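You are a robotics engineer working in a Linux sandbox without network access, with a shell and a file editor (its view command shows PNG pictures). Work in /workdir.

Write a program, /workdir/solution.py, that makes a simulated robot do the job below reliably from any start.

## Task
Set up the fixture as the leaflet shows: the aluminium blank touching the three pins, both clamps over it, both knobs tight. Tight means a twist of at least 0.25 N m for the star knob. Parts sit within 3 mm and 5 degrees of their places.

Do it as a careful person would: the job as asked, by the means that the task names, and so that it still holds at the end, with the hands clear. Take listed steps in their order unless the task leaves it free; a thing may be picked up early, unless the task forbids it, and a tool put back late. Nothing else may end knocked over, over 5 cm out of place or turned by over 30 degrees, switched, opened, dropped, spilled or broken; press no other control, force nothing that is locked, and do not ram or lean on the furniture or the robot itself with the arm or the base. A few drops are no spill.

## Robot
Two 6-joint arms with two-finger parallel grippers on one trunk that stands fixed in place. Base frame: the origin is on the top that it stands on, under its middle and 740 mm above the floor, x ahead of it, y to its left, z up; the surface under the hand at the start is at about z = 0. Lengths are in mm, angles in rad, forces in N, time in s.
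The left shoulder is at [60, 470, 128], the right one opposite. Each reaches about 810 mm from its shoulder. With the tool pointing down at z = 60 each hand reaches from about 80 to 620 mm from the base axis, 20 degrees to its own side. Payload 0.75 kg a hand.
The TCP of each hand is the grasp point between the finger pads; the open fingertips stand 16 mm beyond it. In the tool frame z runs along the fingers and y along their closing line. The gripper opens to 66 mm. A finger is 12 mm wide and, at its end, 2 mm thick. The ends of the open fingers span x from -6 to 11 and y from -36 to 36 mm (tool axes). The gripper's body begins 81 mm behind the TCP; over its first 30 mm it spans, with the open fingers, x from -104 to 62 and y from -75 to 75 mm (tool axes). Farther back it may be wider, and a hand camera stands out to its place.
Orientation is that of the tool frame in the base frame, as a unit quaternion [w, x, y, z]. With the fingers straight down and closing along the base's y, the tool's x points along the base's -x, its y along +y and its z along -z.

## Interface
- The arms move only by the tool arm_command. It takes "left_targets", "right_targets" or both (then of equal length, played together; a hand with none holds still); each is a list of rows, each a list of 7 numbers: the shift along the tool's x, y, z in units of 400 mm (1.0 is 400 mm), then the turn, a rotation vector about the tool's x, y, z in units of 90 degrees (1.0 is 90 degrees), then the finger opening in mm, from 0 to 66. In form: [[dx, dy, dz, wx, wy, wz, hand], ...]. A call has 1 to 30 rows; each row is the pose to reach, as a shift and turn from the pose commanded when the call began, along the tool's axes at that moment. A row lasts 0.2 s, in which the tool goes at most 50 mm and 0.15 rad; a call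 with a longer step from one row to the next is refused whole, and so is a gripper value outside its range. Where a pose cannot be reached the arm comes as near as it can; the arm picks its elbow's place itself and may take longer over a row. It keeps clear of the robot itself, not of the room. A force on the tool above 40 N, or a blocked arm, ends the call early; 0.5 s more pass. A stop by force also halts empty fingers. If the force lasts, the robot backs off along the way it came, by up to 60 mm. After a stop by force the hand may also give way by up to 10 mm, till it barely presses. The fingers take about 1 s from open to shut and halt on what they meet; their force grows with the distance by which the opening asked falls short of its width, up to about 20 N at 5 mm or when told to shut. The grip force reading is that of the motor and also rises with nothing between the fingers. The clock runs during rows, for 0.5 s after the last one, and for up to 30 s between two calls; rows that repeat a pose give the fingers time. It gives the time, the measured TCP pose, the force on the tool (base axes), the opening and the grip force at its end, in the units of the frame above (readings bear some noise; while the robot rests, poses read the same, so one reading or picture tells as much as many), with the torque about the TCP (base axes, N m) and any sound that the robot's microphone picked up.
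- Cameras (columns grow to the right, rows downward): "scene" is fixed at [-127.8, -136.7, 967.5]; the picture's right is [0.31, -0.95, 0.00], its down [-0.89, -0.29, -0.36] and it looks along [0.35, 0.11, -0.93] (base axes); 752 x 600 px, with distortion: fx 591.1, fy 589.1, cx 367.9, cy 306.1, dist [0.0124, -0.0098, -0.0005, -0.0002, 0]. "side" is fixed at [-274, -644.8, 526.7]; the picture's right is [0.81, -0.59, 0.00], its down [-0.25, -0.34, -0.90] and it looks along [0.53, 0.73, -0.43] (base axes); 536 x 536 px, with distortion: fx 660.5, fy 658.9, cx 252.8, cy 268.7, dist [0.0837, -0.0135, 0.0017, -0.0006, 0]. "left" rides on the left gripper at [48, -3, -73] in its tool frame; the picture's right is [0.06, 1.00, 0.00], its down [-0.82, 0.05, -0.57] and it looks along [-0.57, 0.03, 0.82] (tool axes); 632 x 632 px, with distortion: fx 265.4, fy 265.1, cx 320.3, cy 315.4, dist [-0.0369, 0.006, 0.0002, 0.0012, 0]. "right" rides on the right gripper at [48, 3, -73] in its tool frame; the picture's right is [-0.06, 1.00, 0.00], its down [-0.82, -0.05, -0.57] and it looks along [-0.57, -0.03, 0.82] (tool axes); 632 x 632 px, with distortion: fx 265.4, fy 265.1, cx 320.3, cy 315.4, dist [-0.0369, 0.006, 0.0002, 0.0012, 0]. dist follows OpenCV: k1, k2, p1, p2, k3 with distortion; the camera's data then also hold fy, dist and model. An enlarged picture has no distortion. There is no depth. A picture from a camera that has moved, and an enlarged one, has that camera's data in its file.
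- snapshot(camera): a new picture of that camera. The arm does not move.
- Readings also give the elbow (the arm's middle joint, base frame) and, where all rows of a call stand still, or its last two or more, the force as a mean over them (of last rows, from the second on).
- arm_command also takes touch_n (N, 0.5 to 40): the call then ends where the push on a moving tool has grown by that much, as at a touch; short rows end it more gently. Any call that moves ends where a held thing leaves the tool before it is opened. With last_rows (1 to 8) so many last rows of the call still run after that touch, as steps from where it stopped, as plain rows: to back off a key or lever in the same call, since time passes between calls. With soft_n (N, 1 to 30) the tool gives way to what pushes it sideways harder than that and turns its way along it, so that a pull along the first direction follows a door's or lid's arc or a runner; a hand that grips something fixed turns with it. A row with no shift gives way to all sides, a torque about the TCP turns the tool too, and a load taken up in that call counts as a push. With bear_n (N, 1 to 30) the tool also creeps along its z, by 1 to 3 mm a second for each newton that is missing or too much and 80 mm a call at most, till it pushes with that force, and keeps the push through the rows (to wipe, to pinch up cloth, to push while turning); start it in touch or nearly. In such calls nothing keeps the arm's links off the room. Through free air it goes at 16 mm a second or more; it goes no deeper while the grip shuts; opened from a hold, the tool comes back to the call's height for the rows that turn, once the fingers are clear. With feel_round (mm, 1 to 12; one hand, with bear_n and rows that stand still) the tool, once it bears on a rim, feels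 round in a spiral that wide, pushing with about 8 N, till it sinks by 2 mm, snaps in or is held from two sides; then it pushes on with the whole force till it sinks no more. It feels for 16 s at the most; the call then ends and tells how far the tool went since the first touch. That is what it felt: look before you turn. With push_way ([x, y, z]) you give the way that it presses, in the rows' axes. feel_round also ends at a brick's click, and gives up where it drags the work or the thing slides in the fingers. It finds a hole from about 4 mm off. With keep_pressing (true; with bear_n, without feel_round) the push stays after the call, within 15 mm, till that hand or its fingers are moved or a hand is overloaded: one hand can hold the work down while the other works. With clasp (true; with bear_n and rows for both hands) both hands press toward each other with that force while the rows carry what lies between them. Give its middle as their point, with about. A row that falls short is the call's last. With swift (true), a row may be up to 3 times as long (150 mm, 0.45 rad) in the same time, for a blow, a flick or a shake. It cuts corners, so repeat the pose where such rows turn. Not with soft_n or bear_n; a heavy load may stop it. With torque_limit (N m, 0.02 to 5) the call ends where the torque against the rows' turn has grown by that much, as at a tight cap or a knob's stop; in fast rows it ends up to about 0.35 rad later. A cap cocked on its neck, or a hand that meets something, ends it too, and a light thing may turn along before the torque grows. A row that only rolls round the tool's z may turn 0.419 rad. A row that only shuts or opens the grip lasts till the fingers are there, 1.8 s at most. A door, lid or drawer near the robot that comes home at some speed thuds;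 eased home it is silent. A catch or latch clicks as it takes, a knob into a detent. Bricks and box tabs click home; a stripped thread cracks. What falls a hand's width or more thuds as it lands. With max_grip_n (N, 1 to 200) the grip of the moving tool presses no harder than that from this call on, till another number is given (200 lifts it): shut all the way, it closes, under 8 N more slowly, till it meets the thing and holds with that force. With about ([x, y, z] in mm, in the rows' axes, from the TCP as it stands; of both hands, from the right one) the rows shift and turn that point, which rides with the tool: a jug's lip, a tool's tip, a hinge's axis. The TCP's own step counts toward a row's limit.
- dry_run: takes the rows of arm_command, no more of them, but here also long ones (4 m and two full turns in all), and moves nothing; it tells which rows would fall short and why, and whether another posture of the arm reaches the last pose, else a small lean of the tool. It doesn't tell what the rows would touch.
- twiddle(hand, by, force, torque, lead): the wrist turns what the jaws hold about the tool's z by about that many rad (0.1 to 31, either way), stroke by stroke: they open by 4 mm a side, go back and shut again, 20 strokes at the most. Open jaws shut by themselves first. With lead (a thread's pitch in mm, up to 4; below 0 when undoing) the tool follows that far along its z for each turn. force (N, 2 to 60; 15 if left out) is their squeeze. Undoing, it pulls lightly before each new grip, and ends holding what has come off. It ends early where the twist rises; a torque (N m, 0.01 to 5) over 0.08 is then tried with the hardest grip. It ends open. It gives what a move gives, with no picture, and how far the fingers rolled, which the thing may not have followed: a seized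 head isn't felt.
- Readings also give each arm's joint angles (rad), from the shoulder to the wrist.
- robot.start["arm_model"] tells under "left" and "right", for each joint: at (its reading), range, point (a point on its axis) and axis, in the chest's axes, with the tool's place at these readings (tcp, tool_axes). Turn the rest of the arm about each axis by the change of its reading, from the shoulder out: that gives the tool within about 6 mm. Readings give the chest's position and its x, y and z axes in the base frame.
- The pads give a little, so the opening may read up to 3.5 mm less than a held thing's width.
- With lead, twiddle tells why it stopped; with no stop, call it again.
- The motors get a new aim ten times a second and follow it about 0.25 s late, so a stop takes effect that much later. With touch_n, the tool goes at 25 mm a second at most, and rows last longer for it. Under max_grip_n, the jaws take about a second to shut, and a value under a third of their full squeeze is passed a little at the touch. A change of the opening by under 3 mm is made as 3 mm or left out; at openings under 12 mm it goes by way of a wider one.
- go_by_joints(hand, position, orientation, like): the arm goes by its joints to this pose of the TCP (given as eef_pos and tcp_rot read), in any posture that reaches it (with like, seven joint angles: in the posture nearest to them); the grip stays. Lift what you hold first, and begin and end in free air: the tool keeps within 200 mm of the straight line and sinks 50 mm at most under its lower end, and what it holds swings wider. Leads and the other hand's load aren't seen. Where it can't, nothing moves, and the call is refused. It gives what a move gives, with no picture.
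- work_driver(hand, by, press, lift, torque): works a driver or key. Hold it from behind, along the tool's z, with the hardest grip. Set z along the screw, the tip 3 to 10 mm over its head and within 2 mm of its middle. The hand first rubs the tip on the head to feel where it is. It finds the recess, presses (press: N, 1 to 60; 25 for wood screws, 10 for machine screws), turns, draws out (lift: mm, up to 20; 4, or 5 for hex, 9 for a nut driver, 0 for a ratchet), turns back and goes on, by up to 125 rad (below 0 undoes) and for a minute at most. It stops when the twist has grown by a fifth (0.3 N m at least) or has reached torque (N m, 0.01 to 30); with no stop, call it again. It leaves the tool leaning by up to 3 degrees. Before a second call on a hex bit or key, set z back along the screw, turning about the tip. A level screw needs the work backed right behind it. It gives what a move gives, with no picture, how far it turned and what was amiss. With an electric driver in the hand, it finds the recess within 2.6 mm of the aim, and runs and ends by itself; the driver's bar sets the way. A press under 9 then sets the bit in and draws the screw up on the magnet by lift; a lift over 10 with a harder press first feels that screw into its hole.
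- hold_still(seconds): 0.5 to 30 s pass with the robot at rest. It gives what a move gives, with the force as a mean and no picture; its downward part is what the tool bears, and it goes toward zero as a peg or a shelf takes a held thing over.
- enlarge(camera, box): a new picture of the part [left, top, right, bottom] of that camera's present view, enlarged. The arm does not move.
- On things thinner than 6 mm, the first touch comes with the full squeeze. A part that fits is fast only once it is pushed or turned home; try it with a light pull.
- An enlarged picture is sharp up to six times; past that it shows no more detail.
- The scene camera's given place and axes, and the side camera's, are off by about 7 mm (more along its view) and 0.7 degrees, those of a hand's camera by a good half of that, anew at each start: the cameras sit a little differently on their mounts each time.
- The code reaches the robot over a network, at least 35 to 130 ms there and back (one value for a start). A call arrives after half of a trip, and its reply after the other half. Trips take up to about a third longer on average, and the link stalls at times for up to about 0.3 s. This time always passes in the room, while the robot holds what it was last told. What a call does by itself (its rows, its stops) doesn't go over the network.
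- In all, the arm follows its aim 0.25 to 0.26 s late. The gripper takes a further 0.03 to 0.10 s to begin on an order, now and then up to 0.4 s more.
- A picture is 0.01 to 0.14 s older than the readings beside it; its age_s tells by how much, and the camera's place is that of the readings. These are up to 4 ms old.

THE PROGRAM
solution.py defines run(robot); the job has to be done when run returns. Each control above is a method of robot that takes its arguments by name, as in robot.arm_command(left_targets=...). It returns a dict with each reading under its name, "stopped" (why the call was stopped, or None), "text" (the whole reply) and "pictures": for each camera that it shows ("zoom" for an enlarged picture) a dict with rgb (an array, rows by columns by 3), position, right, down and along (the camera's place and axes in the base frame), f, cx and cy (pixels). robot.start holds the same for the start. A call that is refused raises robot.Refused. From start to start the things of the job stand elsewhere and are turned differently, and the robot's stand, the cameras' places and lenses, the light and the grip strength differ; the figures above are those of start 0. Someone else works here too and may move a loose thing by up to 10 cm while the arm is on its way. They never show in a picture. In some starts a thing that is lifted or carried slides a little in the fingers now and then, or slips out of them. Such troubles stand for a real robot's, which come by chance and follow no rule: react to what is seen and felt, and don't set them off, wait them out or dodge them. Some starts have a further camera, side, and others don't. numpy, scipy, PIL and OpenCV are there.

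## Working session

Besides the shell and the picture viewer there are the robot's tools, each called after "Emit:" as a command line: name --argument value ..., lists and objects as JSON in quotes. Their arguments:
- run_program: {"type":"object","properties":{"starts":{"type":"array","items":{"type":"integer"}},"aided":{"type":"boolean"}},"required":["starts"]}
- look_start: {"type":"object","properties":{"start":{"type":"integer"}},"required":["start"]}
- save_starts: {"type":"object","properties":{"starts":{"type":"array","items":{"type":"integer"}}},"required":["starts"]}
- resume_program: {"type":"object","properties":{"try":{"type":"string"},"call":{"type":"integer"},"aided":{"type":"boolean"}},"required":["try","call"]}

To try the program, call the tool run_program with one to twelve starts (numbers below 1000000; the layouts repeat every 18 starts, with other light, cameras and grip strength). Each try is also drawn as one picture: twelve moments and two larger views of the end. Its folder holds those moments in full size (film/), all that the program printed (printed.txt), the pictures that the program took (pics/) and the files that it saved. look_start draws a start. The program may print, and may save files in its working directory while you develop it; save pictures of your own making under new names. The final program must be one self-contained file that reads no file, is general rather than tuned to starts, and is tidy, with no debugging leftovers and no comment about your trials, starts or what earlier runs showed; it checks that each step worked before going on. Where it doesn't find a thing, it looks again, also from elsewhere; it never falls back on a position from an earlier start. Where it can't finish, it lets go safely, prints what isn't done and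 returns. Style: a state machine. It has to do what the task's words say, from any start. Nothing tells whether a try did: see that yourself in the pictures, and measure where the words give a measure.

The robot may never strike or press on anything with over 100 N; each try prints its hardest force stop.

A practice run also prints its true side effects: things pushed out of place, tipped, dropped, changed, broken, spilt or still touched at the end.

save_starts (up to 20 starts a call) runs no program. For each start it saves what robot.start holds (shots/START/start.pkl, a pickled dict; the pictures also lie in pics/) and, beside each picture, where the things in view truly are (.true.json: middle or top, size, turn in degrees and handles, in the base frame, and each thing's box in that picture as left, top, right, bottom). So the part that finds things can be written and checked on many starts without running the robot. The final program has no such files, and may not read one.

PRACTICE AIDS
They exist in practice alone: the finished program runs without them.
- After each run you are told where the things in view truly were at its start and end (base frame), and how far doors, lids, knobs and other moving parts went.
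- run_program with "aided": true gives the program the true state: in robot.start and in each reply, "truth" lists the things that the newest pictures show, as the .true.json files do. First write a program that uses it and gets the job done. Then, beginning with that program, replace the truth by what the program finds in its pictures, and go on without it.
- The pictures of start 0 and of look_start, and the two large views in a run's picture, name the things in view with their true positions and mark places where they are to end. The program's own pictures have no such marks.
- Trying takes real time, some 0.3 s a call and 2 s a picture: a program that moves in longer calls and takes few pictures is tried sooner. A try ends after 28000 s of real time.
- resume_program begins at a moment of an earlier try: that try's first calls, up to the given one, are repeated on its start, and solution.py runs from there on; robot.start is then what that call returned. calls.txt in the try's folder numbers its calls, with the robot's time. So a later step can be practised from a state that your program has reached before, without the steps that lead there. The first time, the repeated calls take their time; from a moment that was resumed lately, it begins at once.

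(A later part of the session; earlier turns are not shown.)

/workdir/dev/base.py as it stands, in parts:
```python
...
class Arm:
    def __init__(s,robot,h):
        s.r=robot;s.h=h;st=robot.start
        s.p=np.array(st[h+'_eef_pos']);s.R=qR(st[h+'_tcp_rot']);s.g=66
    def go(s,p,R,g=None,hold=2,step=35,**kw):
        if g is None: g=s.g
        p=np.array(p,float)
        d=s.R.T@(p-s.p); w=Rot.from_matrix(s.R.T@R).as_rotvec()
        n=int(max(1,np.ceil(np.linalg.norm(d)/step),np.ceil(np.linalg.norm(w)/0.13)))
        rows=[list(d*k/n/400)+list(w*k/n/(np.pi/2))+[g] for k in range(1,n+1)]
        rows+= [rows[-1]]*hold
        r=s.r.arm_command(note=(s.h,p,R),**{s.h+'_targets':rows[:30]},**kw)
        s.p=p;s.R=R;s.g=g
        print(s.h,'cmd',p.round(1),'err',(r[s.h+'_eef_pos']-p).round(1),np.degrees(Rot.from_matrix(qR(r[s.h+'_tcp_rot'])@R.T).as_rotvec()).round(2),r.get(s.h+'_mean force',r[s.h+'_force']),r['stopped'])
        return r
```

```bash
cd /workdir; ls runs runs/004*; cut -c1-150 runs/004*/printed.txt | awk 'NR<12 || NR>50'
```

```text
runs:
002_start1
003_start0
004_start0
004_start1
004_start5

runs/004_start0:
calls.txt
film
film.png
log.pkl
pics
printed.txt
solution.py

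runs/004_start1:
calls.txt
film
film.png
log.pkl
pics
printed.txt
solution.py

runs/004_start5:
calls.txt
film
film.png
log.pkl
pics
printed.txt
solution.py
left cmd [300. 400. 280.] err [-1.9 -2.   0.1] [-0.46  0.23  0.11] [4.27, -1.88, 2.84] None
right cmd [ 300. -400.  280.] err [ 2.   0.7 -0.7] [0.8  0.   0.11] [4.43, 1.92, 2.79] None
left cmd [195.5 101.4 213.8] err [ 0.1  0.5 -0.6] [ 0.27 -0.44  0.27] [-2.03, 4.73, -2.13] None
left cmd [188.4  83.9 191.9] err [ 1.3 -0.7  3.3] [-0.45 -0.34  0.58] [0.0, 0.01, 2.0] None
left cmd [219.1  64.4 148.4] err [-1.3  2.3 -0.6] [ 0.13 -0.6   0.14] [-2.89, 6.35, -1.68] None
left cmd [342.3  91.9 218.8] err [ 0.4 -0.7  0.2] [ 0.33 -0.28  0.48] [-7.28, 8.48, -4.22] None
left cmd [263.6  98.2 113.9] err [ 2.2 -0.8 -4.8] [0.91 0.17 0.62] [3.79, -7.0, -0.44] None
left cmd [217.6 156.  170.3] err [ 1.5 -1.2 -1.9] [ 0.29 -0.32 -0.57] [3.6, -5.46, 1.03] None
left cmd [248.6  27.8 123. ] err [ 2.   1.9 -1.3] [ 0.36 -0.21 -0.12] [-2.72, 7.44, -1.68] None
left cmd [207.   41.  149.8] err [-0.6 -0.7 -6.3] [ 0.85 -0.41 -0.44] [2.87, -7.46, 0.23] None
left cmd [231.9  97.3 125.8] err [ 3.  -0.9 -3.9] [ 0.44 -0.18  0.57] [3.5, -6.23, 0.2] None
right cmd [ 300. -100.  120.] err [-0.6 -4.9  0.9] [-0.05  0.1  -0.32] [-3.91, -5.62, -1.2] None
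right cmd [ 301.5 -100.   120. ] err [-0.3 -2.4  0.7] [ 0.1   0.05 -0.32] [-4.33, -6.21, -1.56] None
right cmd [ 303. -100.  120.] err [-1.2 -1.7  0.7] [ 0.1   0.05 -0.17] [-4.84, -6.61, -1.6] None
right cmd [ 304.5 -100.   120. ] err [-2.2 -0.7  1.3] [ 0.1   0.05 -0.07] [-4.75, -6.1, -1.23] None
right cmd [ 306. -100.  120.] err [-2.6 -0.7  1. ] [ 0.1   0.05 -0.07] [-4.67, -6.29, -1.32] None
right cmd [ 307.5 -100.   120. ] err [-2.7 -0.8  0.8] [ 0.05 -0.1  -0.07] [-5.05, -6.42, -1.65] None
right cmd [ 309. -100.  120.] err [-2.5 -1.5  0.5] [ 0.05 -0.1  -0.07] [-4.15, -5.24, -1.03] None
right cmd [ 310.5 -100.   120. ] err [-3.1 -1.5  1.4] [ 0.05 -0.1   0.09] [-5.01, -6.2, -1.58] None
right cmd [ 312. -100.  120.] err [-2.7 -1.   1.3] [ 0.05 -0.1   0.09] [-4.8, -6.57, -1.79] None
right cmd [ 310.5 -100.   120. ] err [-1.1 -0.9  1.3] [ 0.16 -0.05  0.09] [-2.11, -2.83, -0.35] None
right cmd [ 309. -100.  120.] err [ 0.4 -0.9  1.3] [ 0.16 -0.05  0.09] [-0.31, -0.57, 0.42] None
right cmd [ 307.5 -100.   120. ] err [ 2.1 -0.5  1.2] [ 0.21 -0.15  0.09] [2.52, 2.73, 1.87] None
right cmd [ 306. -100.  120.] err [2.6 0.  1.4] [ 0.21 -0.15  0.09] [3.06, 2.9, 1.54] None
right cmd [ 304.5 -100.   120. ] err [ 2.2  0.1 -0.1] [ 0.16 -0.05  0.09] [3.63, 4.06, 1.18] None
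right cmd [ 303. -100.  120.] err [ 3.  -0.2 -1.3] [0.   0.   0.09] [4.28, 5.17, 0.98] None
right cmd [ 301.5 -100.   120. ] err [ 2.6 -0.1 -2.5] [-0.21  0.15  0.09] [4.61, 5.89, 0.22] None
right cmd [ 300. -100.  120.] err [ 1.9  0.  -3.4] [-0.37  0.19  0.09] [5.01, 7.15, 0.19] None
right cmd [ 298.5 -100.   120. ] err [ 1.6  0.5 -4.5] [-0.42  0.29  0.09] [5.08, 7.26, 0.28] None
right cmd [ 297. -100.  120.] err [ 2.3 -0.2 -4.7] [-0.42  0.29  0.09] [5.62, 7.4, 0.24] None
right cmd [ 295.5 -100.   120. ] err [ 1.5 -0.2 -5.2] [-0.42  0.29  0.09] [5.25, 7.34, -0.08] None
right cmd [ 294. -100.  120.] err [ 1.5  0.5 -4.5] [-0.37  0.19  0.09] [5.15, 7.41, -0.05] None
right cmd [ 292.5 -100.   120. ] err [ 2.2 -0.1 -4.3] [-0.42  0.29  0.09] [5.19, 7.3, 0.06] None
right cmd [ 291. -100.  120.] err [ 2.3 -0.1 -4.9] [-0.42  0.29  0.09] [5.18, 7.23, -0.06] None
right cmd [ 289.5 -100.   120. ] err [ 2.3  0.1 -4.7] [-0.42  0.29  0.09] [5.54, 7.2, -0.08] None
right cmd [ 288. -100.  120.] err [ 1.7  0.  -4.4] [-0.42  0.29  0.09] [5.46, 7.43, 0.03] None
right cmd [ 289.5 -100.   120. ] err [ 0.2  0.1 -4.3] [-0.42  0.29  0.09] [2.89, 4.42, -0.22] None
right cmd [ 291. -100.  120.] err [-1.2  0.1 -4.2] [-0.42  0.29  0.09] [0.39, 1.09, -1.34] None
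right cmd [ 292.5 -100.   120. ] err [-2.5 -0.2 -4. ] [-0.42  0.29  0.09] [-1.38, -1.37, -2.13] None
right cmd [ 294. -100.  120.] err [-3.3 -0.7 -3.5] [-0.42  0.29  0.03] [-2.63, -2.97, -2.19] None
right cmd [ 295.5 -100.   120. ] err [-3.1  0.  -1.3] [-0.21  0.15  0.09] [-3.58, -4.24, -2.16] None
right cmd [ 297. -100.  120.] err [-3.4 -0.4 -0.9] [-0.21  0.15  0.09] [-3.54, -4.47, -1.53] None
right cmd [ 298.5 -100.   120. ] err [-3.6 -0.8 -1. ] [-0.21  0.15  0.09] [-3.63, -5.33, -1.31] None
right cmd [ 300. -100.  120.] err [-3.  -0.6  1.1] [ 0.05 -0.1   0.09] [-4.51, -5.89, -1.35] None
right cmd [300.  -98.5 120. ] err [-2.4 -1.1  1. ] [ 0.05 -0.1   0.09] [-4.59, -6.75, -1.46] None
right cmd [300. -97. 120.] err [-1.6 -1.1  0.7] [ 0.05 -0.1   0.09] [-4.49, -6.39, -1.4] None
right cmd [300.  -95.5 120. ] err [-1.1 -2.   0.5] [ 0.05 -0.1   0.09] [-4.36, -6.88, -1.88] None
right cmd [300. -94. 120.] err [-0.7 -2.8  0.4] [ 0.05 -0.1   0.09] [-4.43, -6.92, -1.34] None
right cmd [300.  -92.5 120. ] err [ 0.1 -2.9  1.5] [ 0.05 -0.1   0.09] [-4.12, -6.9, -1.5] None
right cmd [300. -91. 120.] err [ 0.1 -2.6  1.2] [ 0.05 -0.1   0.09] [-4.11, -6.54, -1.79] None
right cmd [300.  -89.5 120. ] err [ 0.7 -3.5  0.9] [ 0.05 -0.1   0.09] [-3.6, -7.22, -1.59] None
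right cmd [300. -88. 120.] err [ 0.3 -2.3  0.2] [0.   0.   0.09] [-4.0, -7.44, -1.37] None
right cmd [300.  -89.5 120. ] err [ 0.3 -0.9  0.3] [0.   0.   0.09] [-2.98, -4.7, -1.01] None
right cmd [300. -91. 120.] err [0.3 0.7 0.3] [0.   0.   0.09] [0.76, 0.62, 0.55] None
right cmd [300.  -92.5 120. ] err [ 0.   1.7 -1.2] [-0.05  0.1   0.09] [2.96, 4.78, 1.21] None
right cmd [300. -94. 120.] err [-0.5  2.4 -1.8] [-0.21  0.15  0.09] [3.51, 5.93, 1.14] None
right cmd [300.  -95.5 120. ] err [-0.4  2.7 -3.9] [-0.37  0.19  0.09] [3.9, 7.58, 0.31] None
right cmd [300. -97. 120.] err [-0.4  2.8 -5.2] [-0.42  0.29  0.09] [4.48, 8.31, 0.13] None
right cmd [300.  -98.5 120. ] err [-0.8  2.9 -5.4] [-0.42  0.29  0.09] [4.38, 8.28, 0.1] None
right cmd [ 300. -100.  120.] err [-1.1  2.8 -5.4] [-0.42  0.29  0.09] [4.55, 8.02, 0.49] None
right cmd [ 300.  -101.5  120. ] err [-1.1  3.  -5. ] [-0.42  0.29  0.09] [4.73, 8.13, -0.02] None
right cmd [ 300. -103.  120.] err [-1.3  2.8 -4.7] [-0.42  0.29  0.09] [4.37, 7.82, 0.16] None
right cmd [ 300.  -104.5  120. ] err [-0.4  2.6 -4.7] [-0.42  0.29 -0.07] [4.45, 7.85, 0.44] None
right cmd [ 300. -106.  120.] err [-0.7  1.7 -4.9] [-0.42  0.29 -0.07] [4.45, 7.84, 0.65] None
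right cmd [ 300.  -107.5  120. ] err [-0.8  1.7 -4.6] [-0.42  0.29 -0.07] [4.33, 8.28, 0.21] None
right cmd [ 300. -109.  120.] err [-1.1  2.3 -5.1] [-0.42  0.29 -0.07] [4.44, 7.52, -0.07] None
right cmd [ 300.  -110.5  120. ] err [-1.1  2.  -5.4] [-0.42  0.29 -0.07] [4.35, 7.73, 0.25] None
right cmd [ 300. -112.  120.] err [-1.   2.3 -5.5] [-0.37  0.19 -0.07] [4.64, 7.89, 0.37] None
right cmd [ 300.  -110.5  120. ] err [-1.   0.7 -5.4] [-0.37  0.19 -0.07] [2.24, 3.98, -1.23] None
right cmd [ 300. -109.  120.] err [-1.3 -1.7 -5.3] [-0.42  0.29 -0.07] [-0.82, -1.36, -2.58] None
right cmd [ 300.  -107.5  120. ] err [-1.2 -3.  -5. ] [-0.42  0.29 -0.07] [-1.52, -3.02, -2.68] None
right cmd [ 300. -106.  120.] err [-0.2 -2.7 -2.5] [-0.21  0.15 -0.07] [-2.32, -4.48, -2.22] None
right cmd [ 300.  -104.5  120. ] err [ 0.7 -2.8  0.2] [ 0.    0.   -0.07] [-3.37, -6.31, -1.65] None
right cmd [ 300. -103.  120.] err [ 0.8 -3.1  1.1] [ 0.05 -0.1   0.09] [-4.11, -7.03, -0.97] None
right cmd [ 300.  -101.5  120. ] err [ 0.6 -3.2  1.2] [ 0.05 -0.1   0.09] [-4.04, -7.0, -1.35] None
right cmd [ 300. -100.  120.] err [ 0.9 -3.1  0.8] [ 0.05 -0.1   0.09] [-4.01, -6.53, -1.14] None
right cmd [ 300.  -100.   121.5] err [ 0.3 -2.8  0.3] [0.   0.   0.09] [-3.75, -6.37, -1.52] None
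right cmd [ 300. -100.  123.] err [ 0.3 -2.7 -0.3] [0.   0.   0.09] [-3.35, -5.78, -1.63] None
right cmd [ 300.  -100.   124.5] err [-0.1 -3.2 -1.5] [-0.21  0.15  0.09] [-3.02, -4.99, -1.99] None
right cmd [ 300. -100.  126.] err [-0.1 -3.3 -2.1] [-0.21  0.15  0.09] [-2.33, -5.03, -2.08] None
right cmd [ 300.  -100.   127.5] err [-0.3 -3.1 -2.5] [-0.37  0.19  0.09] [-2.56, -4.43, -2.29] None
right cmd [ 300. -100.  129.] err [-0.3 -3.2 -3.3] [-0.42  0.29  0.09] [-2.29, -4.35, -2.2] None
right cmd [ 300.  -100.   130.5] err [-0.5 -3.4 -3.7] [-0.42  0.29  0.09] [-1.98, -3.66, -2.7] None
right cmd [ 300. -100.  132.] err [ 0.1 -2.3 -3.2] [-0.37  0.19  0.09] [-2.72, -4.03, -2.18] None
right cmd [ 300.  -100.   130.5] err [ 0.2 -2.  -1.5] [-0.21  0.15  0.09] [-1.1, -1.54, -1.03] None
right cmd [ 300. -100.  129.] err [ 0.9 -0.9  0.2] [0.   0.   0.09] [1.57, 1.93, 0.81] None
right cmd [ 300.  -100.   127.5] err [ 1.4 -0.3  1.4] [ 0.21 -0.15  0.09] [1.78, 1.94, 1.34] None
right cmd [ 300. -100.  126.] err [ 1.3 -0.4  1.9] [ 0.37 -0.19  0.09] [2.1, 2.91, 1.9] None
right cmd [ 300.  -100.   124.5] err [ 1.4 -0.2  2.5] [ 0.37 -0.19  0.09] [2.16, 2.94, 2.27] None
right cmd [ 300. -100.  123.] err [1.3 0.3 3.7] [ 0.58 -0.34  0.09] [1.64, 1.19, 2.03] None
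right cmd [ 300.  -100.   121.5] err [1.5 0.7 4.9] [ 0.58 -0.34  0.09] [1.01, 0.29, 2.42] None
right cmd [ 300. -100.  120.] err [1.5 0.8 5.4] [ 0.73 -0.38  0.09] [0.94, 0.66, 2.7] None
right cmd [ 300.  -100.   118.5] err [1.3 0.4 5.5] [ 0.58 -0.34  0.09] [0.7, 1.3, 2.52] None
right cmd [ 300. -100.  117.] err [1.6 0.7 5.7] [ 0.58 -0.34  0.09] [0.34, 0.06, 2.3] None
right cmd [ 300.  -100.   115.5] err [1.7 0.8 5.5] [ 0.63 -0.44  0.09] [0.66, 0.48, 2.8] None
right cmd [ 300. -100.  114.] err [1.1 0.3 5.2] [ 0.58 -0.34  0.09] [0.73, 1.03, 2.48] None
right cmd [ 300.  -100.   112.5] err [1.3 0.9 6. ] [ 0.63 -0.44  0.09] [0.81, 0.79, 2.52] None
right cmd [ 300. -100.  111.] err [1.1 0.7 5. ] [ 0.58 -0.34  0.09] [-0.54, -0.86, 1.86] None
right cmd [ 300.  -100.   109.5] err [1.3 0.9 4.6] [ 0.58 -0.34  0.09] [0.86, 0.9, 2.49] None
right cmd [ 300. -100.  108.] err [1.4 0.9 5.5] [ 0.63 -0.44  0.09] [0.68, 0.74, 2.58] None
right cmd [ 300.  -100.   109.5] err [0.8 0.5 3.5] [ 0.48 -0.39  0.09] [0.33, 0.15, 1.36] None
right cmd [ 300. -100.  111.] err [0.6 0.1 1.8] [ 0.42 -0.29  0.09] [0.0, 0.31, 0.55] None
right cmd [ 300.  -100.   112.5] err [ 0.1 -1.   0.2] [ 0.05 -0.1   0.09] [-1.33, -1.76, -1.07] None
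right cmd [ 300. -100.  114.] err [-0.2 -1.5 -1.2] [-0.16  0.05  0.09] [-2.01, -2.8, -1.25] None
right cmd [ 300.  -100.   115.5] err [-0.6 -2.  -2.5] [-0.21  0.15  0.09] [-2.17, -3.63, -1.97] None
right cmd [ 300. -100.  117.] err [-0.8 -2.2 -2.8] [-0.37  0.19  0.09] [-2.34, -3.81, -2.51] None
right cmd [ 300.  -100.   118.5] err [-0.5 -1.8 -3.1] [-0.37  0.19  0.09] [-2.52, -4.33, -2.33] None
right cmd [ 300. -100.  120.] err [-0.7 -2.  -4.3] [-0.42  0.29  0.09] [-1.26, -2.31, -2.48] None
[299.3, -101.9, 116.3] [-1.03, -1.75, -2.12]
[299.4, -101.6, 116.8] [-0.89, -1.47, -1.75]
[299.6, -101.3, 117.1] [-1.0, -1.92, -1.59]
left cmd [300. 400. 280.] err [-1.2  1.1  0.9] [-0.34  0.    0.  ] [4.36, -1.79, 3.92] None
right cmd [ 300. -400.  280.] err [ 0.3 -3.  -3.5] [1.03 0.34 0.11] [4.59, 1.87, 3.25] None
left cmd [196.   90.6 213.8] err [ 1.2  3.7 -3. ] [ 0.39 -0.24  0.73] [-2.36, 6.33, -3.28] None
left cmd [188.8  73.4 191.9] err [0.7 1.1 3.4] [-0.21 -0.48  0.59] [0.37, -0.69, 2.72] None
left cmd [219.4  53.3 148.4] err [-1.5  3.  -1.5] [ 0.61 -0.28  0.12] [-3.32, 7.47, -2.27] None
left cmd [240.3  69.5 103.4] err [3.6 0.5 2.4] [-0.19 -0.39  0.44] [0.78, -1.59, 2.82] None
left cmd [215.4  99.6 161.1] err [ 0.4 -1.7 -3.8] [ 0.93 -0.15 -0.42] [2.85, -7.98, 0.98] None
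left cmd [259.4  36.3 119.2] err [-1.7  2.8 -1.8] [ 0.87 -0.12 -0.57] [-3.99, 7.01, -0.96] None
left cmd [184.1  -7.3 156.6] err [ 0.9  1.4 -3.6] [ 0.6  -0.16 -0.24] [-2.61, 9.26, -2.51] None
left cmd [251.1  66.6 118.3] err [1.1 0.6 1.9] [-0.26 -0.42  0.23] [0.48, -1.11, 1.88] None
left cmd [272.2  18.8 150.7] err [-1.2 -0.1 -4.8] [ 0.98 -0.07  0.12] [-3.43, 6.75, -2.9] None
left cmd [233.6  63.1 137.8] err [ 0.9 -1.1 -5.3] [0.97 0.19 0.01] [3.3, -6.25, 0.12] None
left cmd [277.1  93.6 151.7] err [-2.9  2.1 -1.6] [ 0.32 -0.17 -0.67] [-3.8, 6.8, -2.24] None
left cmd [187.5  84.1 219.5] err [ 1.3  3.1 -9.2] [ 1.21  0.01 -0.17] [0.59, -1.28, -2.87] None
left cmd [234.7  56.4 115.4] err [-2.   4.7  1.6] [ 0.68 -0.28  0.18] [-3.49, 6.99, -1.52] None
left cmd [251.   86.8 186.3] err [-0.6 -0.4 -8.9] [ 1.45  0.34 -0.5 ] [0.56, -0.71, -3.36] None
left cmd [242.4  67.7 137.7] err [ 3.4 -0.1 -6.9] [0.9  0.19 0.49] [4.64, -8.46, 0.31] None
left cmd [251.9 101.1 117.3] err [ 0.6 -0.7 -4.1] [ 0.67 -0.06  0.09] [3.21, -6.23, 0.0] None
left cmd [236.8  97.1 147.1] err [1.6 3.5 0.1] [ 0.44 -0.37  0.28] [-2.45, 6.59, -1.36] None
left cmd [256.8  17.  133.3] err [ 1.6  2.5 -2.4] [ 0.54 -0.03 -0.19] [-3.69, 10.85, -2.16] None
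left cmd [194.5 124.8 216.6] err [ 0.5 -2.  -4.6] [ 0.8  -0.25 -0.58] [2.79, -6.83, 2.63] None
left cmd [260.1  46.2 130. ] err [2.4 0.7 2.8] [-0.42 -0.4   0.81] [0.44, -0.77, 3.02] None
left cmd [244.   21.3 143.5] err [-2.   0.8 -1.6] [ 0.72 -0.04 -0.37] [-4.15, 8.45, -2.36] None
left cmd [220.9  66.4 129.2] err [ 2.7 -0.4 -5.4] [1.19 0.1  0.73] [2.68, -7.84, -0.02] None
left cmd [220.9 126.4 189.2] err [-1.5 -1.3 -8.5] [ 1.21  0.16 -0.54] [0.47, -1.55, -2.29] None
left cmd [300. 400. 280.] err [-3.8  1.9 -4. ] [-0.34  1.03 -0.46] [-0.63, 0.05, -3.93] None
right cmd [220.2  40.3 172.2] err [-0.4 -2.3  4.4] [ 0.18 -0.32 -0.58] [-3.54, -11.1, -3.69] None
right cmd [277.5  19.7 114.5] err [-0.9  1.4  6.9] [ 0.82 -0.39  0.75] [0.68, 1.49, 2.48] None
right cmd [175.7  20.6 116.1] err [ 0.6  0.8 -6.6] [-0.7  -0.05  0.39] [2.47, 11.5, 0.08] None
right cmd [198.7  13.7 218.7] err [ 1.4 -1.6 -9.4] [-1.05  0.05 -0.63] [0.29, 1.85, -2.88] None
right cmd [224.4  56.  143.2] err [-2.8 -1.4  2.5] [-0.02 -0.23  0.2 ] [-4.45, -13.57, -3.5] None
right cmd [204.1 -17.8 142.9] err [-1.7  1.3 -5.3] [-0.61 -0.05  0.93] [3.89, 10.12, 0.9] None
right cmd [174.4  62.8 138. ] err [-0.8 -2.2  3.6] [ 0.1  -0.21  0.26] [-2.99, -11.78, -2.69] None
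right cmd [193.9  -6.3 115.6] err [-0.6  0.2 -5.6] [-0.39 -0.13  0.09] [1.73, 9.84, -0.1] None
right cmd [205.8 -26.9 190.6] err [-3.4 -2.5 -9.2] [-1.22 -0.07  0.61] [-0.46, -0.08, -3.34] None
right cmd [197.1  16.1 103.9] err [ 2.2 -0.8  5.4] [ 0.68 -0.6  -0.32] [0.53, 0.51, 2.77] None
right cmd [265.8   5.1 107. ] err [-1.2 -4.9  3.1] [ 0.23 -0.23 -0.48] [-3.61, -9.2, -1.71] None
right cmd [239.8 -48.5 213.4] err [-1.   1.3 -3.4] [-0.23 -0.01  0.53] [3.69, 7.67, 2.03] None
right cmd [210.3  14.4 157.5] err [ 0.4 -3.8  1.7] [ 0.01 -0.11  0.2 ] [-2.71, -10.3, -2.98] None
right cmd [271.4 -50.1 175.1] err [ 0.3  0.5 -5.3] [-0.32  0.09  0.  ] [4.79, 8.88, 1.03] None
right cmd [188.9  27.2 130. ] err [-0.3 -2.6  0.1] [ 0.03 -0.25  0.46] [-2.0, -10.17, -2.13] None
right cmd [269.2  -1.2 141.1] err [-3.5 -1.8 -6.1] [-0.7   0.29  0.73] [-1.0, -2.35, -2.68] None
right cmd [235.4  11.8 185. ] err [ 1.5 -3.1  2. ] [-0.1   0.06 -0.51] [-3.49, -10.98, -4.07] None
right cmd [232.6  14.1 133.7] err [-0.8 -0.  -6.5] [-0.68  0.1   0.6 ] [4.91, 11.15, 0.87] None
< truncated lines 190-288 >
... [-0.87, -1.6, -1.03] None
right cmd [ 300.  -100.   115.5] err [-1.6 -3.4 -2.7] [-0.16  0.3   0.09] [-1.89, -3.83, -2.22] None
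right cmd [ 300. -100.  117.] err [-1.3 -3.2 -2.7] [-0.16  0.3   0.09] [-2.0, -4.27, -2.59] None
right cmd [ 300.  -100.   118.5] err [-0.9 -2.4 -2.2] [-0.16  0.3   0.09] [-2.24, -4.17, -2.15] None
right cmd [ 300. -100.  120.] err [-1.1 -2.5 -3.4] [-0.22  0.4   0.09] [-1.21, -2.98, -2.66] None
[299.1, -102.2, 116.9] [-0.78, -2.13, -2.03]
[299.2, -101.9, 117.4] [-0.24, -1.21, -1.38]
[299.0, -101.9, 117.8] [0.36, 0.24, -1.11]
left cmd [300. 400. 280.] err [2.6 0.8 1.8] [-0.69  0.    0.11] [4.95, -1.91, 3.43] None
right cmd [ 300. -400.  280.] err [ 2.6 -1.3 -1.7] [-0.11 -0.23  0.11] [4.84, 0.56, 3.08] None
left cmd [185.9 -14.3 213.8] err [ 0.9 -0.9 -1.2] [ 0.22 -0.29  0.47] [-3.03, 11.07, -4.87] None
left cmd [178.2 -28.5 191.9] err [ 0.1 -2.7 -1.3] [ 0.17 -0.23  0.2 ] [0.91, -8.23, 3.4] None
left cmd [207.  -55.  148.4] err [-0.8  1.8  1.6] [ 0.18 -0.29  0.02] [-4.01, 14.13, -4.21] None
left cmd [224.5 -36.4 103.4] err [ 2.6  0.8 -9. ] [ 0.9  -0.18  0.47] [3.58, -14.21, 0.68] None
left cmd [202.9  -5.1 161.1] err [-1.8 -2.8 -6.9] [ 0.77 -0.25 -0.44] [2.79, -9.93, 1.5] None
left cmd [246.2 -69.9 119.2] err [-1.6  0.7 -0.4] [ 0.45 -0.31 -0.41] [-5.0, 12.81, -2.26] None
left cmd [217.7 -18.6 125.8] err [ 3.4 -1.9 -8.3] [0.94 0.05 0.4 ] [3.74, -12.21, 0.6] None
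left cmd [176.3   0.4 173.2] err [ 2.4 -0.5 -6.2] [ 0.63 -0.08  0.2 ] [3.42, -8.94, 1.57] None
left cmd [192.  -76.3 119.7] err [2.6 0.9 1.1] [ 0.35 -0.11  0.44] [-3.03, 13.19, -2.38] None
left cmd [178.5 -20.7 219.5] err [ 0.9 -2.  -7.2] [ 0.89 -0.4   0.41] [2.4, -12.85, 4.08] None
left cmd [221.1 -51.6 115.4] err [0.3 0.3 3.3] [ 0.51 -0.52  0.12] [-4.39, 13.67, -3.57] None
left cmd [253.1 -14.3 148. ] err [ 1.  -1.1 -5.4] [ 0.77 -0.07  0.06] [5.48, -11.43, 1.58] None
left cmd [240.5 -25.4 115.9] err [ 2.5  1.9 -0. ] [ 0.36 -0.2   0.52] [-4.12, 10.53, -2.14] None
left cmd [196.    2.6 142.4] err [ 2.8 -0.5 -5.5] [ 0.95 -0.11  0.03] [2.7, -9.44, 1.23] None
left cmd [184.6  19.7 216.6] err [-2.   1.4 -0.2] [ 0.37 -0.27 -0.65] [-2.75, 9.08, -3.75] None
left cmd [247.3 -58.1 130. ] err [1.8 0.6 5.5] [-0.01 -0.19  0.39] [-0.21, 1.05, 1.56] None
left cmd [233.7 -47.6 126.7] err [-1.6  0.1  0.4] [ 0.2  -0.43 -0.48] [-4.72, 14.17, -3.7] None
left cmd [215.9 -13.7 164.3] err [-0.1 -2.1 -8.6] [ 0.65  0.1  -0.71] [5.6, -14.45, 2.59] None
left cmd [229.3   8.7 214.5] err [ 3.5 -1.6 -5.8] [0.89 0.12 0.58] [5.15, -12.6, 4.47] None
left cmd [246.2  43.3 197.7] err [-3.1 -1.9 -3.9] [ 0.66 -0.11  0.1 ] [2.93, -8.62, 2.11] None
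left cmd [174.5 -70.4 146.3] err [ 3.6  1.1 -1.8] [ 0.41 -0.24 -0.05] [-2.49, 13.08, -3.43] None
left cmd [206.4   5.2 141. ] err [ 1.  -0.3 -9.8] [ 0.76 -0.35  0.23] [4.36, -10.77, 1.14] None
left cmd [206.4  65.2 201. ] err [ 2.5 -1.4 -5.3] [ 0.44 -0.18 -0.1 ] [4.09, -8.91, 1.93] None
left cmd [300. 400. 280.] err [-3.1  0.7 -4. ] [-0.57  1.03  0.  ] [-0.23, -0.31, -4.44] None
right cmd [162.3 -57.3 140.5] err [ 4.1 -3.2 -7.7] [-1.34 -0.76 -0.  ] [-1.46, -6.45, -1.19] None
right cmd [193.  -82.9 180.8] err [ 2.9 -1.3 -4.7] [-1.07 -0.81 -0.68] [-1.78, -7.0, -2.24] None
right cmd [225.3 -40.  150.9] err [-0.4  0.3 -6.9] [-1.29 -0.78  0.51] [1.47, 4.27, 1.63] None
right cmd [ 322.8 -126.   182.6] err [ 0.4 -1.3 -1.8] [-1.12 -0.37  0.14] [-6.07, -5.96, -2.45] None
right cmd [192.2 -88.1 107.8] err [ 2.1 -1.7 -8.5] [-1.53 -0.45 -0.08] [2.97, 7.54, -0.89] None
right cmd [297.6 -93.1 124.6] err [-1.1 -2.9 -3.3] [-1.29 -0.9  -0.03] [-4.92, -6.34, -1.03] None
right cmd [218.4 -84.  199.8] err [  2.4   1.3 -12.3] [-1.95 -0.27  0.25] [1.89, 2.7, -1.91] None
right cmd [194.  -89.4 157.7] err [ 4.8 -1.6 -8.8] [-1.75 -0.45  0.08] [3.42, 7.28, 0.81] None
right cmd [166.8 -65.9 136.4] err [ 3.9 -3.5 -1.3] [-0.9  -0.95 -0.41] [-0.34, -1.69, 1.63] None
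right cmd [237.8 -70.1 202.8] err [-3.1 -1.6 -5.7] [-1.45 -0.95 -0.09] [-4.6, -7.23, -2.9] None
right cmd [246.9 -51.4 153. ] err [  4.2  -1.5 -12. ] [-1.91 -0.45 -0.69] [4.24, 8.84, 0.81] None
right cmd [ 253.5 -158.9  175.1] err [ 0.7  1.6 -6. ] [-1.28 -0.3   0.61] [4.34, 6.13, 0.84] None
right cmd [274.5 -58.5 213.4] err [-0.1 -4.  -3.8] [-1.21 -0.57 -0.13] [-3.34, -7.0, -2.38] None
right cmd [160.8 -84.9 133.7] err [ 3.1 -1.9 -7.7] [-1.87 -0.47  0.27] [2.26, 7.66, -0.29] None
right cmd [236.1 -76.8 136. ] err [ 1.9 -3.4 -3.8] [-1.2  -0.71  0.57] [-2.53, -5.81, -1.27] None
right cmd [ 253.4 -107.4  141.1] err [ 2.   0.9 -8.3] [-1.38 -0.5   0.51] [3.85, 7.35, 0.14] None
right cmd [201.5  13.4 219. ] err [ 3.1 -2.1 -7.3] [-1.38 -0.86  0.32] [-2.8, -10.61, -4.25] None
right cmd [ 229.4 -100.1  186.9] err [ 0.4  2.  -9.2] [-1.46 -0.53 -0.01] [2.99, 7.85, 0.84] None
right cmd [198.  -76.  133.1] err [ 4.3 -1.1 -1.1] [-0.49 -0.94  0.22] [0.57, 0.17, 2.31] None
right cmd [162.5 -88.8 123.7] err [ 3.2 -1.2 -9.5] [-1.71 -0.97 -0.78] [1.59, 7.58, -0.39] None
right cmd [ 222.1 -107.4  185.9] err [-1.1 -1.4 -6.8] [-1.69 -0.85  0.52] [-1.09, -2.75, -2.52] None
right cmd [282.9 -49.7 176. ] err [ 0.1 -1.  -4.3] [-1.27 -0.71  0.34] [-5.94, -8.42, -2.95] None
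right cmd [ 282.9 -109.7  236. ] err [ 3.6 -0.1 -8.3] [-1.75 -0.08 -0.64] [5.14, 7.72, 3.11] None
right cmd [ 300. -400.  280.] err [ 2.5  1.8 -2.4] [-0.34  0.    0.34] [4.66, 1.46, 2.41] None
right cmd [ 300. -100.  120.] err [ 1.8 -5.5 -2.1] [-1.01 -0.29 -0.58] [-3.75, -6.08, -1.05] None
right cmd [ 301.5 -100.   120. ] err [ 0.5 -5.2 -2.3] [-1.01 -0.29 -0.48] [-3.81, -5.45, -0.6] None
right cmd [ 303. -100.  120.] err [-0.3 -4.3 -2.5] [-0.96 -0.39 -0.42] [-4.45, -6.26, -1.11] None
right cmd [ 304.5 -100.   120. ] err [-1.1 -3.5 -3.3] [-1.02 -0.29 -0.17] [-4.21, -6.39, -0.8] None
right cmd [ 306. -100.  120.] err [-1.7 -2.6 -3.5] [-1.01 -0.29 -0.07] [-4.92, -6.25, -1.21] None
right cmd [ 307.5 -100.   120. ] err [-1.1 -3.  -3.4] [-1.01 -0.29 -0.07] [-4.71, -6.89, -1.49] None
right cmd [ 309. -100.  120.] err [-1.4 -2.9 -3.5] [-1.01 -0.29 -0.07] [-4.78, -6.07, -1.26] None
right cmd [ 310.5 -100.   120. ] err [-0.7 -2.1 -3.3] [-0.96 -0.39 -0.07] [-4.92, -5.68, -1.43] None
right cmd [ 312. -100.  120.] err [-1.5 -2.2 -3.1] [-0.96 -0.39 -0.07] [-4.32, -5.56, -0.7] None
right cmd [ 310.5 -100.   120. ] err [ 0.2 -2.1 -3.1] [-0.8  -0.44 -0.07] [-1.58, -1.95, 0.37] None
right cmd [ 309. -100.  120.] err [ 1.8 -1.9 -3.2] [-0.8  -0.44 -0.07] [-0.3, -0.83, 0.66] None
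right cmd [ 307.5 -100.   120. ] err [ 3.3 -1.9 -3.3] [-0.8  -0.44 -0.07] [-0.21, -0.82, 1.2] None
right cmd [ 306. -100.  120.] err [ 4.7 -1.8 -3.4] [-0.86 -0.34 -0.17] [2.1, 1.69, 1.14] None
right cmd [ 304.5 -100.   120. ] err [ 5.2 -2.  -4.3] [-1.02 -0.29 -0.17] [3.09, 3.96, 1.51] None
right cmd [ 303. -100.  120.] err [ 4.7 -0.7 -4.4] [-1.02 -0.29 -0.17] [3.63, 3.87, 1.23] None
right cmd [ 301.5 -100.   120. ] err [ 4.5 -1.7 -6.5] [-1.23 -0.15 -0.17] [3.77, 4.96, 1.09] None
right cmd [ 300. -100.  120.] err [ 3.8 -1.6 -8.1] [-1.44 -0.   -0.17] [4.87, 6.23, 0.56] None
right cmd [ 298.5 -100.   120. ] err [  4.1  -2.1 -10. ] [-1.59  0.04 -0.17] [5.07, 7.34, -0.11] None
right cmd [ 297. -100.  120.] err [  3.9  -1.2 -10. ] [-1.59  0.04 -0.17] [5.62, 7.38, -0.12] None
right cmd [ 295.5 -100.   120. ] err [  4.1  -1.8 -10.2] [-1.59  0.04 -0.17] [5.64, 7.1, 0.15] None
right cmd [ 294. -100.  120.] err [  3.9  -2.4 -10.2] [-1.59  0.04 -0.17] [5.6, 7.49, -0.24] None
right cmd [ 292.5 -100.   120. ] err [ 4.1 -2.3 -9.5] [-1.44 -0.   -0.17] [5.47, 7.06, -0.01] None
right cmd [ 291. -100.  120.] err [ 4.1 -2.6 -9.9] [-1.59  0.04 -0.17] [5.91, 7.1, 0.01] None
right cmd [ 289.5 -100.   120. ] err [  5.2  -2.7 -10.1] [-1.59  0.04 -0.17] [5.3, 7.37, -0.4] None
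right cmd [ 288. -100.  120.] err [ 4.4 -3.2 -8.8] [-1.54 -0.06 -0.17] [5.51, 7.27, -0.07] None
right cmd [ 289.5 -100.   120. ] err [ 2.9 -3.2 -8.8] [-1.48 -0.16 -0.17] [3.11, 3.66, -0.47] None
right cmd [ 291. -100.  120.] err [ 1.4 -3.1 -8.6] [-1.48 -0.16 -0.17] [0.69, 1.32, -1.62] None
right cmd [ 292.5 -100.   120. ] err [-0.1 -3.1 -8.5] [-1.48 -0.16 -0.17] [0.57, 1.03, -1.47] None
right cmd [ 294. -100.  120.] err [-1.5 -3.2 -8.3] [-1.44 -0.   -0.17] [-2.37, -2.38, -2.0] None
right cmd [ 295.5 -100.   120. ] err [-2.3 -2.5 -7.6] [-1.23 -0.15 -0.07] [-2.99, -3.57, -2.32] None
right cmd [ 297. -100.  120.] err [-1.2 -1.7 -4.6] [-0.96 -0.39 -0.07] [-4.58, -6.15, -1.57] None
right cmd [ 298.5 -100.   120. ] err [-0.7 -1.8 -4.3] [-0.96 -0.39 -0.07] [-4.73, -6.07, -1.4] None
right cmd [ 300. -100.  120.] err [-1.4 -2.  -4.1] [-0.96 -0.39 -0.07] [-4.86, -5.99, -1.03] None
right cmd [300.  -98.5 120. ] err [-0.7 -2.4 -4.5] [-0.96 -0.39 -0.07] [-5.2, -5.84, -1.27] None
right cmd [300. -97. 120.] err [ 0.1 -3.2 -4.6] [-0.96 -0.39 -0.07] [-4.6, -6.38, -1.19] None
right cmd [300.  -95.5 120. ] err [ 0.4 -4.1 -3.5] [-1.01 -0.29 -0.07] [-4.4, -6.38, -1.38] None
right cmd [300. -94. 120.] err [ 1.7 -3.5 -3.5] [-0.96 -0.39 -0.07] [-4.32, -6.74, -1.19] None
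right cmd [300.  -92.5 120. ] err [ 2.1 -4.3 -2.3] [-0.96 -0.39 -0.07] [-3.76, -7.06, -1.28] None
right cmd [300. -91. 120.] err [ 2.2 -5.5 -3. ] [-1.01 -0.29 -0.07] [-3.65, -6.77, -1.47] None
right cmd [300.  -89.5 120. ] err [ 3.  -5.4 -2.8] [-0.96 -0.39 -0.17] [-3.71, -7.27, -1.14] None
right cmd [300. -88. 120.] err [ 3.3 -5.2 -2.8] [-0.96 -0.39 -0.17] [-3.76, -7.48, -1.26] None
right cmd [300.  -89.5 120. ] err [ 3.3 -3.6 -2.7] [-0.96 -0.39 -0.17] [-1.56, -3.32, 0.0] None
right cmd [300. -91. 120.] err [ 3.4 -1.9 -2.8] [-0.96 -0.39 -0.17] [-0.17, -0.49, 0.66] None
right cmd [300.  -92.5 120. ] err [ 3.3 -0.3 -4.3] [-0.8  -0.44 -0.17] [1.96, 3.0, 1.49] None
right cmd [300. -94. 120.] err [ 2.4 -0.1 -5.8] [-1.17 -0.25 -0.17] [3.33, 4.83, 1.01] None
right cmd [300.  -95.5 120. ] err [ 1.8  0.4 -7.4] [-1.23 -0.15 -0.17] [3.52, 6.3, 0.77] None
right cmd [300. -97. 120.] err [ 1.3  1.  -8.7] [-1.44 -0.   -0.17] [4.07, 7.1, 0.24] None
right cmd [300.  -98.5 120. ] err [ 0.6  1.2 -8.9] [-1.59  0.04 -0.07] [4.79, 8.6, 0.29] None
right cmd [ 300. -100.  120.] err [ 0.5  1.1 -9.3] [-1.59  0.04 -0.07] [4.43, 8.26, -0.07] None
right cmd [ 300.  -101.5  120. ] err [-0.3  0.9 -9.5] [-1.59  0.04 -0.07] [4.52, 7.97, 0.16] None
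right cmd [ 300. -103.  120.] err [-0.3  1.  -9.6] [-1.59  0.04 -0.07] [4.53, 8.27, -0.14] None
right cmd [ 300.  -104.5  120. ] err [ 0.   1.1 -9.7] [-1.59  0.04 -0.07] [4.28, 8.02, -0.1] None
right cmd [ 300. -106.  120.] err [ 0.6  1.3 -8.9] [-1.59  0.04 -0.07] [4.24, 8.17, 0.03] None
right cmd [ 300.  -107.5  120. ] err [-0.3  1.2 -9.1] [-1.59  0.04 -0.07] [3.97, 8.06, -0.28] None
right cmd [ 300. -109.  120.] err [ 0.2  0.5 -8.7] [-1.59  0.04 -0.07] [4.35, 7.96, -0.27] None
right cmd [ 300.  -110.5  120. ] err [ 0.8  0.2 -9. ] [-1.44 -0.   -0.07] [4.3, 7.95, 0.11] None
right cmd [ 300. -112.  120.] err [ 0.4  0.9 -8.4] [-1.44 -0.   -0.07] [4.47, 7.82, -0.26] None
right cmd [ 300.  -110.5  120. ] err [ 0.4 -0.8 -8.3] [-1.49  0.1  -0.07] [1.67, 3.08, -1.52] None
right cmd [ 300. -109.  120.] err [ 0.4 -2.3 -8.1] [-1.44 -0.   -0.07] [1.07, 2.05, -1.56] None
right cmd [ 300.  -107.5  120. ] err [ 0.5 -3.7 -8. ] [-1.44 -0.   -0.07] [-0.35, -0.71, -1.9] None
right cmd [ 300. -106.  120.] err [ 0.8 -4.5 -7.1] [-1.23 -0.15 -0.07] [-2.61, -3.8, -2.1] None
right cmd [ 300.  -104.5  120. ] err [ 2.1 -4.1 -4. ] [-0.96 -0.39 -0.07] [-3.76, -6.15, -1.59] None
right cmd [ 300. -103.  120.] err [ 2.6 -4.8 -3.5] [-0.96 -0.39 -0.07] [-3.91, -6.46, -1.28] None
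right cmd [ 300.  -101.5  120. ] err [ 3.  -5.6 -3.5] [-0.96 -0.39 -0.17] [-3.5, -6.7, -1.31] None
right cmd [ 300. -100.  120.] err [ 3.4 -5.1 -2.8] [-0.96 -0.39 -0.17] [-3.6, -6.86, -1.19] None
right cmd [ 300.  -100.   121.5] err [ 3.3 -5.1 -3.5] [-1.02 -0.29 -0.17] [-3.63, -6.81, -1.62] None
right cmd [ 300. -100.  123.] err [ 3.4 -4.9 -4.2] [-1.02 -0.29 -0.17] [-3.49, -6.44, -1.12] None
right cmd [ 300.  -100.   124.5] err [ 3.5 -4.5 -3.9] [-1.02 -0.29 -0.17] [-3.43, -6.55, -1.55] None
right cmd [ 300. -100.  126.] err [ 3.1 -4.8 -5.2] [-1.23 -0.15 -0.17] [-2.82, -5.98, -1.52] None
right cmd [ 300.  -100.   127.5] err [ 3.3 -4.4 -5.5] [-1.23 -0.15 -0.17] [-3.04, -5.45, -1.65] None
right cmd [ 300. -100.  129.] err [ 2.8 -5.  -6.8] [-1.38 -0.1  -0.17] [-1.64, -3.23, -1.91] None
right cmd [ 300.  -100.   130.5] err [ 3.2 -4.2 -6. ] [-1.23 -0.15 -0.17] [-2.3, -5.14, -1.99] None
right cmd [ 300. -100.  132.] err [ 3.  -4.4 -7. ] [-1.38 -0.1  -0.17] [-2.42, -4.42, -2.1] None
right cmd [ 300.  -100.   130.5] err [ 3.  -4.2 -5.4] [-1.23 -0.15 -0.17] [-1.55, -3.32, -0.88] None
right cmd [ 300. -100.  129.] err [ 3.7 -2.9 -4. ] [-0.86 -0.34 -0.07] [0.12, -0.63, 0.3] None
right cmd [ 300.  -100.   127.5] err [ 3.7 -2.9 -2.6] [-0.86 -0.34 -0.07] [0.46, -0.43, 0.78] None
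right cmd [ 300. -100.  126.] err [ 4.3 -1.8 -1.3] [-0.65 -0.49 -0.07] [1.44, 1.31, 2.33] None
right cmd [ 300.  -100.   124.5] err [ 4.2 -2.2 -2.2] [-0.65 -0.49 -0.07] [2.23, 2.04, 2.21] None
right cmd [ 300. -100.  123.] err [ 4.3 -2.  -0.9] [-0.59 -0.59 -0.07] [0.61, -0.24, 1.43] None
right cmd [ 300.  -100.   121.5] err [ 4.3 -1.8 -0.9] [-0.54 -0.69 -0.07] [0.66, 0.63, 2.79] None
right cmd [ 300. -100.  120.] err [ 3.8 -2.3 -1.1] [-0.54 -0.69 -0.07] [0.86, 0.48, 1.91] None
right cmd [ 300.  -100.   118.5] err [ 3.9 -2.1  0.1] [-0.44 -0.63 -0.07] [0.85, 0.7, 2.34] None
right cmd [ 300. -100.  117.] err [ 4.1 -1.7  0.7] [-0.38 -0.73 -0.07] [0.71, 0.16, 2.46] None
right cmd [ 300.  -100.   115.5] err [ 4.3 -1.4  0.8] [-0.38 -0.73 -0.07] [0.59, 0.31, 2.82] None
right cmd [ 300. -100.  114.] err [ 4.1 -1.   1.1] [-0.44 -0.63 -0.07] [0.46, 0.0, 2.31] None
right cmd [ 300.  -100.   112.5] err [ 3.8 -2.1  0.3] [-0.44 -0.63 -0.07] [1.02, 0.79, 2.1] None
right cmd [ 300. -100.  111.] err [ 3.7 -2.   0.9] [-0.44 -0.63 -0.07] [0.82, 0.25, 2.71] None
right cmd [ 300.  -100.   109.5] err [ 3.5 -2.4  0.3] [-0.44 -0.63 -0.07] [0.11, -0.51, 2.27] None
right cmd [ 300. -100.  108.] err [ 4.  -1.7  0.6] [-0.44 -0.63 -0.07] [0.38, -0.24, 2.75] None
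right cmd [ 300.  -100.   109.5] err [ 3.9 -1.8 -1.1] [-0.44 -0.63 -0.07] [0.11, -0.04, 1.81] None
right cmd [ 300. -100.  111.] err [ 3.3 -2.4 -3.4] [-0.8  -0.44 -0.07] [-2.92, -4.31, -0.1] None
right cmd [ 300.  -100.   112.5] err [ 3.  -2.9 -4.8] [-0.96 -0.39 -0.07] [-3.03, -4.59, -0.35] None
right cmd [ 300. -100.  114.] err [ 2.9 -3.2 -5. ] [-1.01 -0.29 -0.07] [-3.47, -6.03, -1.29] None
right cmd [ 300.  -100.   115.5] err [ 2.7 -3.4 -6.4] [-1.17 -0.25 -0.07] [-2.66, -4.47, -1.5] None
right cmd [ 300. -100.  117.] err [ 2.4 -3.7 -7.7] [-1.23 -0.15 -0.07] [-2.04, -3.96, -1.75] None
right cmd [ 300.  -100.   118.5] err [ 2.5 -3.5 -7.7] [-1.38 -0.1  -0.07] [-2.45, -3.76, -2.67] None
right cmd [ 300. -100.  120.] err [ 2.2 -3.9 -9. ] [-1.44 -0.   -0.07] [-1.36, -2.78, -2.57] None
[302.2, -103.6, 111.8] [-1.12, -2.33, -1.99]
[302.3, -103.3, 112.3] [-0.68, -1.71, -1.81]
[302.3, -102.8, 112.8] [-0.43, -1.08, -1.23]
```

```bash
cd /workdir; cat > dev/kin.py <<'EOF'
import numpy as np, pickle
from scipy.spatial.transform import Rotation as Rot
def qR(q): return Rot.from_quat([q[1],q[2],q[3],q[0]]).as_matrix()
def rv(w): return Rot.from_rotvec(w).as_matrix()
IDX=[0,1,3,4,5,6]
class Kin:
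    def __init__(s,start,h):
        m=start['arm_model'][h]; c=np.array(start['chest position']); A=np.array(start['chest axes']).T
        s.at=np.array(m['at'])[IDX]; s.pt=np.array(m['point'])[IDX]@A.T+c; s.ax=np.array(m['axis'])[IDX]@A.T
        s.ax/=np.linalg.norm(s.ax,axis=1)[:,None]
        s.p0=A@np.array(m['tcp'])+c; s.R0=Rot.from_matrix(A@np.array(m['tool_axes']).T).as_matrix()
    def fk(s,q,jac=False):
        R=np.eye(3);t=np.zeros(3);P=[];X=[]
        for k in range(6):
            P.append(R@s.pt[k]+t);X.append(R@s.ax[k])
            r=rv(s.ax[k]*(q[k]-s.at[k])); t=t+R@(s.pt[k]-r@s.pt[k]); R=R@r
        p=R@s.p0+t;R=R@s.R0
        if not jac: return p,R
        X=np.array(X);P=np.array(P)
        return p,R,np.vstack([np.cross(X,p-P).T,X.T])
    def ik(s,p,R,q):
        q=np.array(q,float)
        for i in range(30):
            a,B,J=s.fk(q,True); e=np.r_[p-a,Rot.from_matrix(R@B.T).as_rotvec()]
            q+=np.linalg.solve(J,e)
            if np.abs(e).max()<1e-7: break
        return q
EOF
cat > tmp/an1.py <<'EOF'
import sys; sys.path.insert(0,'dev')
from kin import *
import cv2
np.set_printoptions(precision=3,suppress=True,linewidth=160)
import matplotlib; matplotlib.use('Agg'); import matplotlib.pyplot as plt
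fig,axs=plt.subplots(4,6,figsize=(19,11))
for s in (0,1,5):
    L=pickle.load(open(f'runs/004_start{s}/log.pkl','rb')); st=L[0][2]
    for hi,h in enumerate(('left','right')):
        K=Kin(st,h); E=[];D=[];T=[];Q=[]
        for n,kw,r,note in L:
            if n=='arm_command' and note[0]==h:
                q=np.array(r[h+'_joint angles'])[IDX]; p,R,J=K.fk(q,True)
                E.append(np.r_[p-r[h+'_eef_pos'],np.degrees(Rot.from_matrix(R@qR(r[h+'_tcp_rot']).T).as_rotvec())])
                qc=K.ik(note[1],note[2],q); D.append(qc-q); Q.append(q)
                T.append(J.T@np.r_[np.array(r[h+'_mean force'])/1000,r[h+'_moment']])
        E=np.array(E);D=np.array(D);T=np.array(T)
        print(s,h,'fk err',E.mean(0),E.std(0))
        for j in range(6):
            axs[hi,j].plot(D[:,j]*1000,T[:,j],'.'); axs[hi,j].set_title(f'{h} j{j} tau vs (cmd-read) mrad')
            axs[2+hi,j].plot(D[:,j]*1000,'.-')
plt.tight_layout();plt.savefig('tmp/a.png',dpi=90)
EOF
python3 tmp/an1.py
```

```text
Traceback (most recent call last):
  File "/workdir/tmp/an1.py", line 5, in <module>
    import matplotlib; matplotlib.use('Agg'); import matplotlib.pyplot as plt
    ^^^^^^^^^^^^^^^^^
ModuleNotFoundError: No module named 'matplotlib'
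```

```bash
cd /workdir; cat > dev/plot.py <<'EOF'
import numpy as np, cv2
COL=[(200,60,0),(0,120,255),(0,160,0),(0,0,220),(160,0,160),(100,100,100),(160,160,0)]
def panel(series,title='',w=320,h=250,line=False,equal=False):
    im=np.full((h,w,3),255,np.uint8)
    xs=np.concatenate([np.asarray(s[0],float) for s in series]);ys=np.concatenate([np.asarray(s[1],float) for s in series])
    x0,x1,y0,y1=xs.min(),xs.max()+1e-9,ys.min(),ys.max()+1e-9
    def P(x,y): return int(42+(x-x0)/(x1-x0)*(w-50)),int(h-20-(y-y0)/(y1-y0)*(h-42))
    if y0<0<y1: cv2.line(im,P(x0,0),P(x1,0),(200,200,200))
    if x0<0<x1: cv2.line(im,P(0,y0),P(0,y1),(200,200,200))
    for k,(x,y) in enumerate(series):
        pts=[P(a,b) for a,b in zip(x,y)]
        if line: cv2.polylines(im,[np.array(pts)],False,COL[k%7])
        for p in pts: cv2.circle(im,p,1 if line else 2,COL[k%7],-1)
    for t,p in ((title,(42,13)),(f'{y1:.3g}',(0,26)),(f'{y0:.3g}',(0,h-20)),(f'{x0:.3g}',(36,h-5)),(f'{x1:.3g}',(w-45,h-5))):
        cv2.putText(im,t,p,0,0.42,(0,0,0),1,cv2.LINE_AA)
    return im
def save(ps,cols,f):
    while len(ps)%cols: ps.append(np.full_like(ps[0],255))
    cv2.imwrite(f,np.vstack([np.hstack(ps[i:i+cols]) for i in range(0,len(ps),cols)]))
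EOF
cat > tmp/an1.py <<'EOF'
import sys; sys.path.insert(0,'dev')
from kin import *
from plot import *
np.set_printoptions(precision=3,suppress=True,linewidth=160)
S={}
for s in (0,1,5):
    L=pickle.load(open(f'runs/004_start{s}/log.pkl','rb')); st=L[0][2]
    for hi,h in enumerate(('left','right')):
        K=Kin(st,h); E=[];D=[];T=[];Q=[]
        for n,kw,r,note in L:
            if n=='arm_command' and note[0]==h:
                q=np.array(r[h+'_joint angles'])[IDX]; p,R,J=K.fk(q,True)
                E.append(np.r_[p-r[h+'_eef_pos'],np.degrees(Rot.from_matrix(R@qR(r[h+'_tcp_rot']).T).as_rotvec())])
                qc=K.ik(note[1],note[2],q); D.append(qc-q); Q.append(q)
                T.append(J.T@np.r_[np.array(r[h+'_mean force'])/1000,r[h+'_moment']])
        E=np.array(E);D=np.array(D);T=np.array(T)
        print(s,h,'fk err',E.mean(0),E.std(0))
        S[s,h]=D,T
ps=[]
for h in ('left','right'):
    for j in range(6): ps.append(panel([(S[s,h][0][:,j]*1000,S[s,h][1][:,j]) for s in (0,1,5)],f'{h} j{j} tau vs cmd-read'))
for j in range(6): ps.append(panel([(np.arange(len(S[s,h][0])),S[s,h][0][:,j]*1000) for s in (0,1,5)],f'{h} j{j} cmd-read',line=True))
save(ps,6,'tmp/a.png')
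EOF
python3 tmp/an1.py
```

```text
0 left fk err [-0.109  0.133  0.027 -0.01  -0.007  0.02 ] [0.245 0.205 0.362 0.093 0.073 0.062]
0 right fk err [-0.053  0.165  0.026  0.021 -0.003  0.04 ] [0.298 0.242 0.376 0.06  0.053 0.063]
1 left fk err [ 0.143 -0.187  0.113  0.002 -0.008  0.001] [0.292 0.209 0.281 0.076 0.054 0.066]
1 right fk err [ 0.155 -0.28   0.178  0.001 -0.022  0.037] [0.277 0.198 0.331 0.066 0.052 0.065]
5 left fk err [ 0.137  0.005 -0.166 -0.01   0.001 -0.011] [0.264 0.138 0.285 0.057 0.071 0.059]
5 right fk err [ 0.255  0.135 -0.15  -0.008 -0.003 -0.014] [0.306 0.263 0.333 0.081 0.067 0.058]
```

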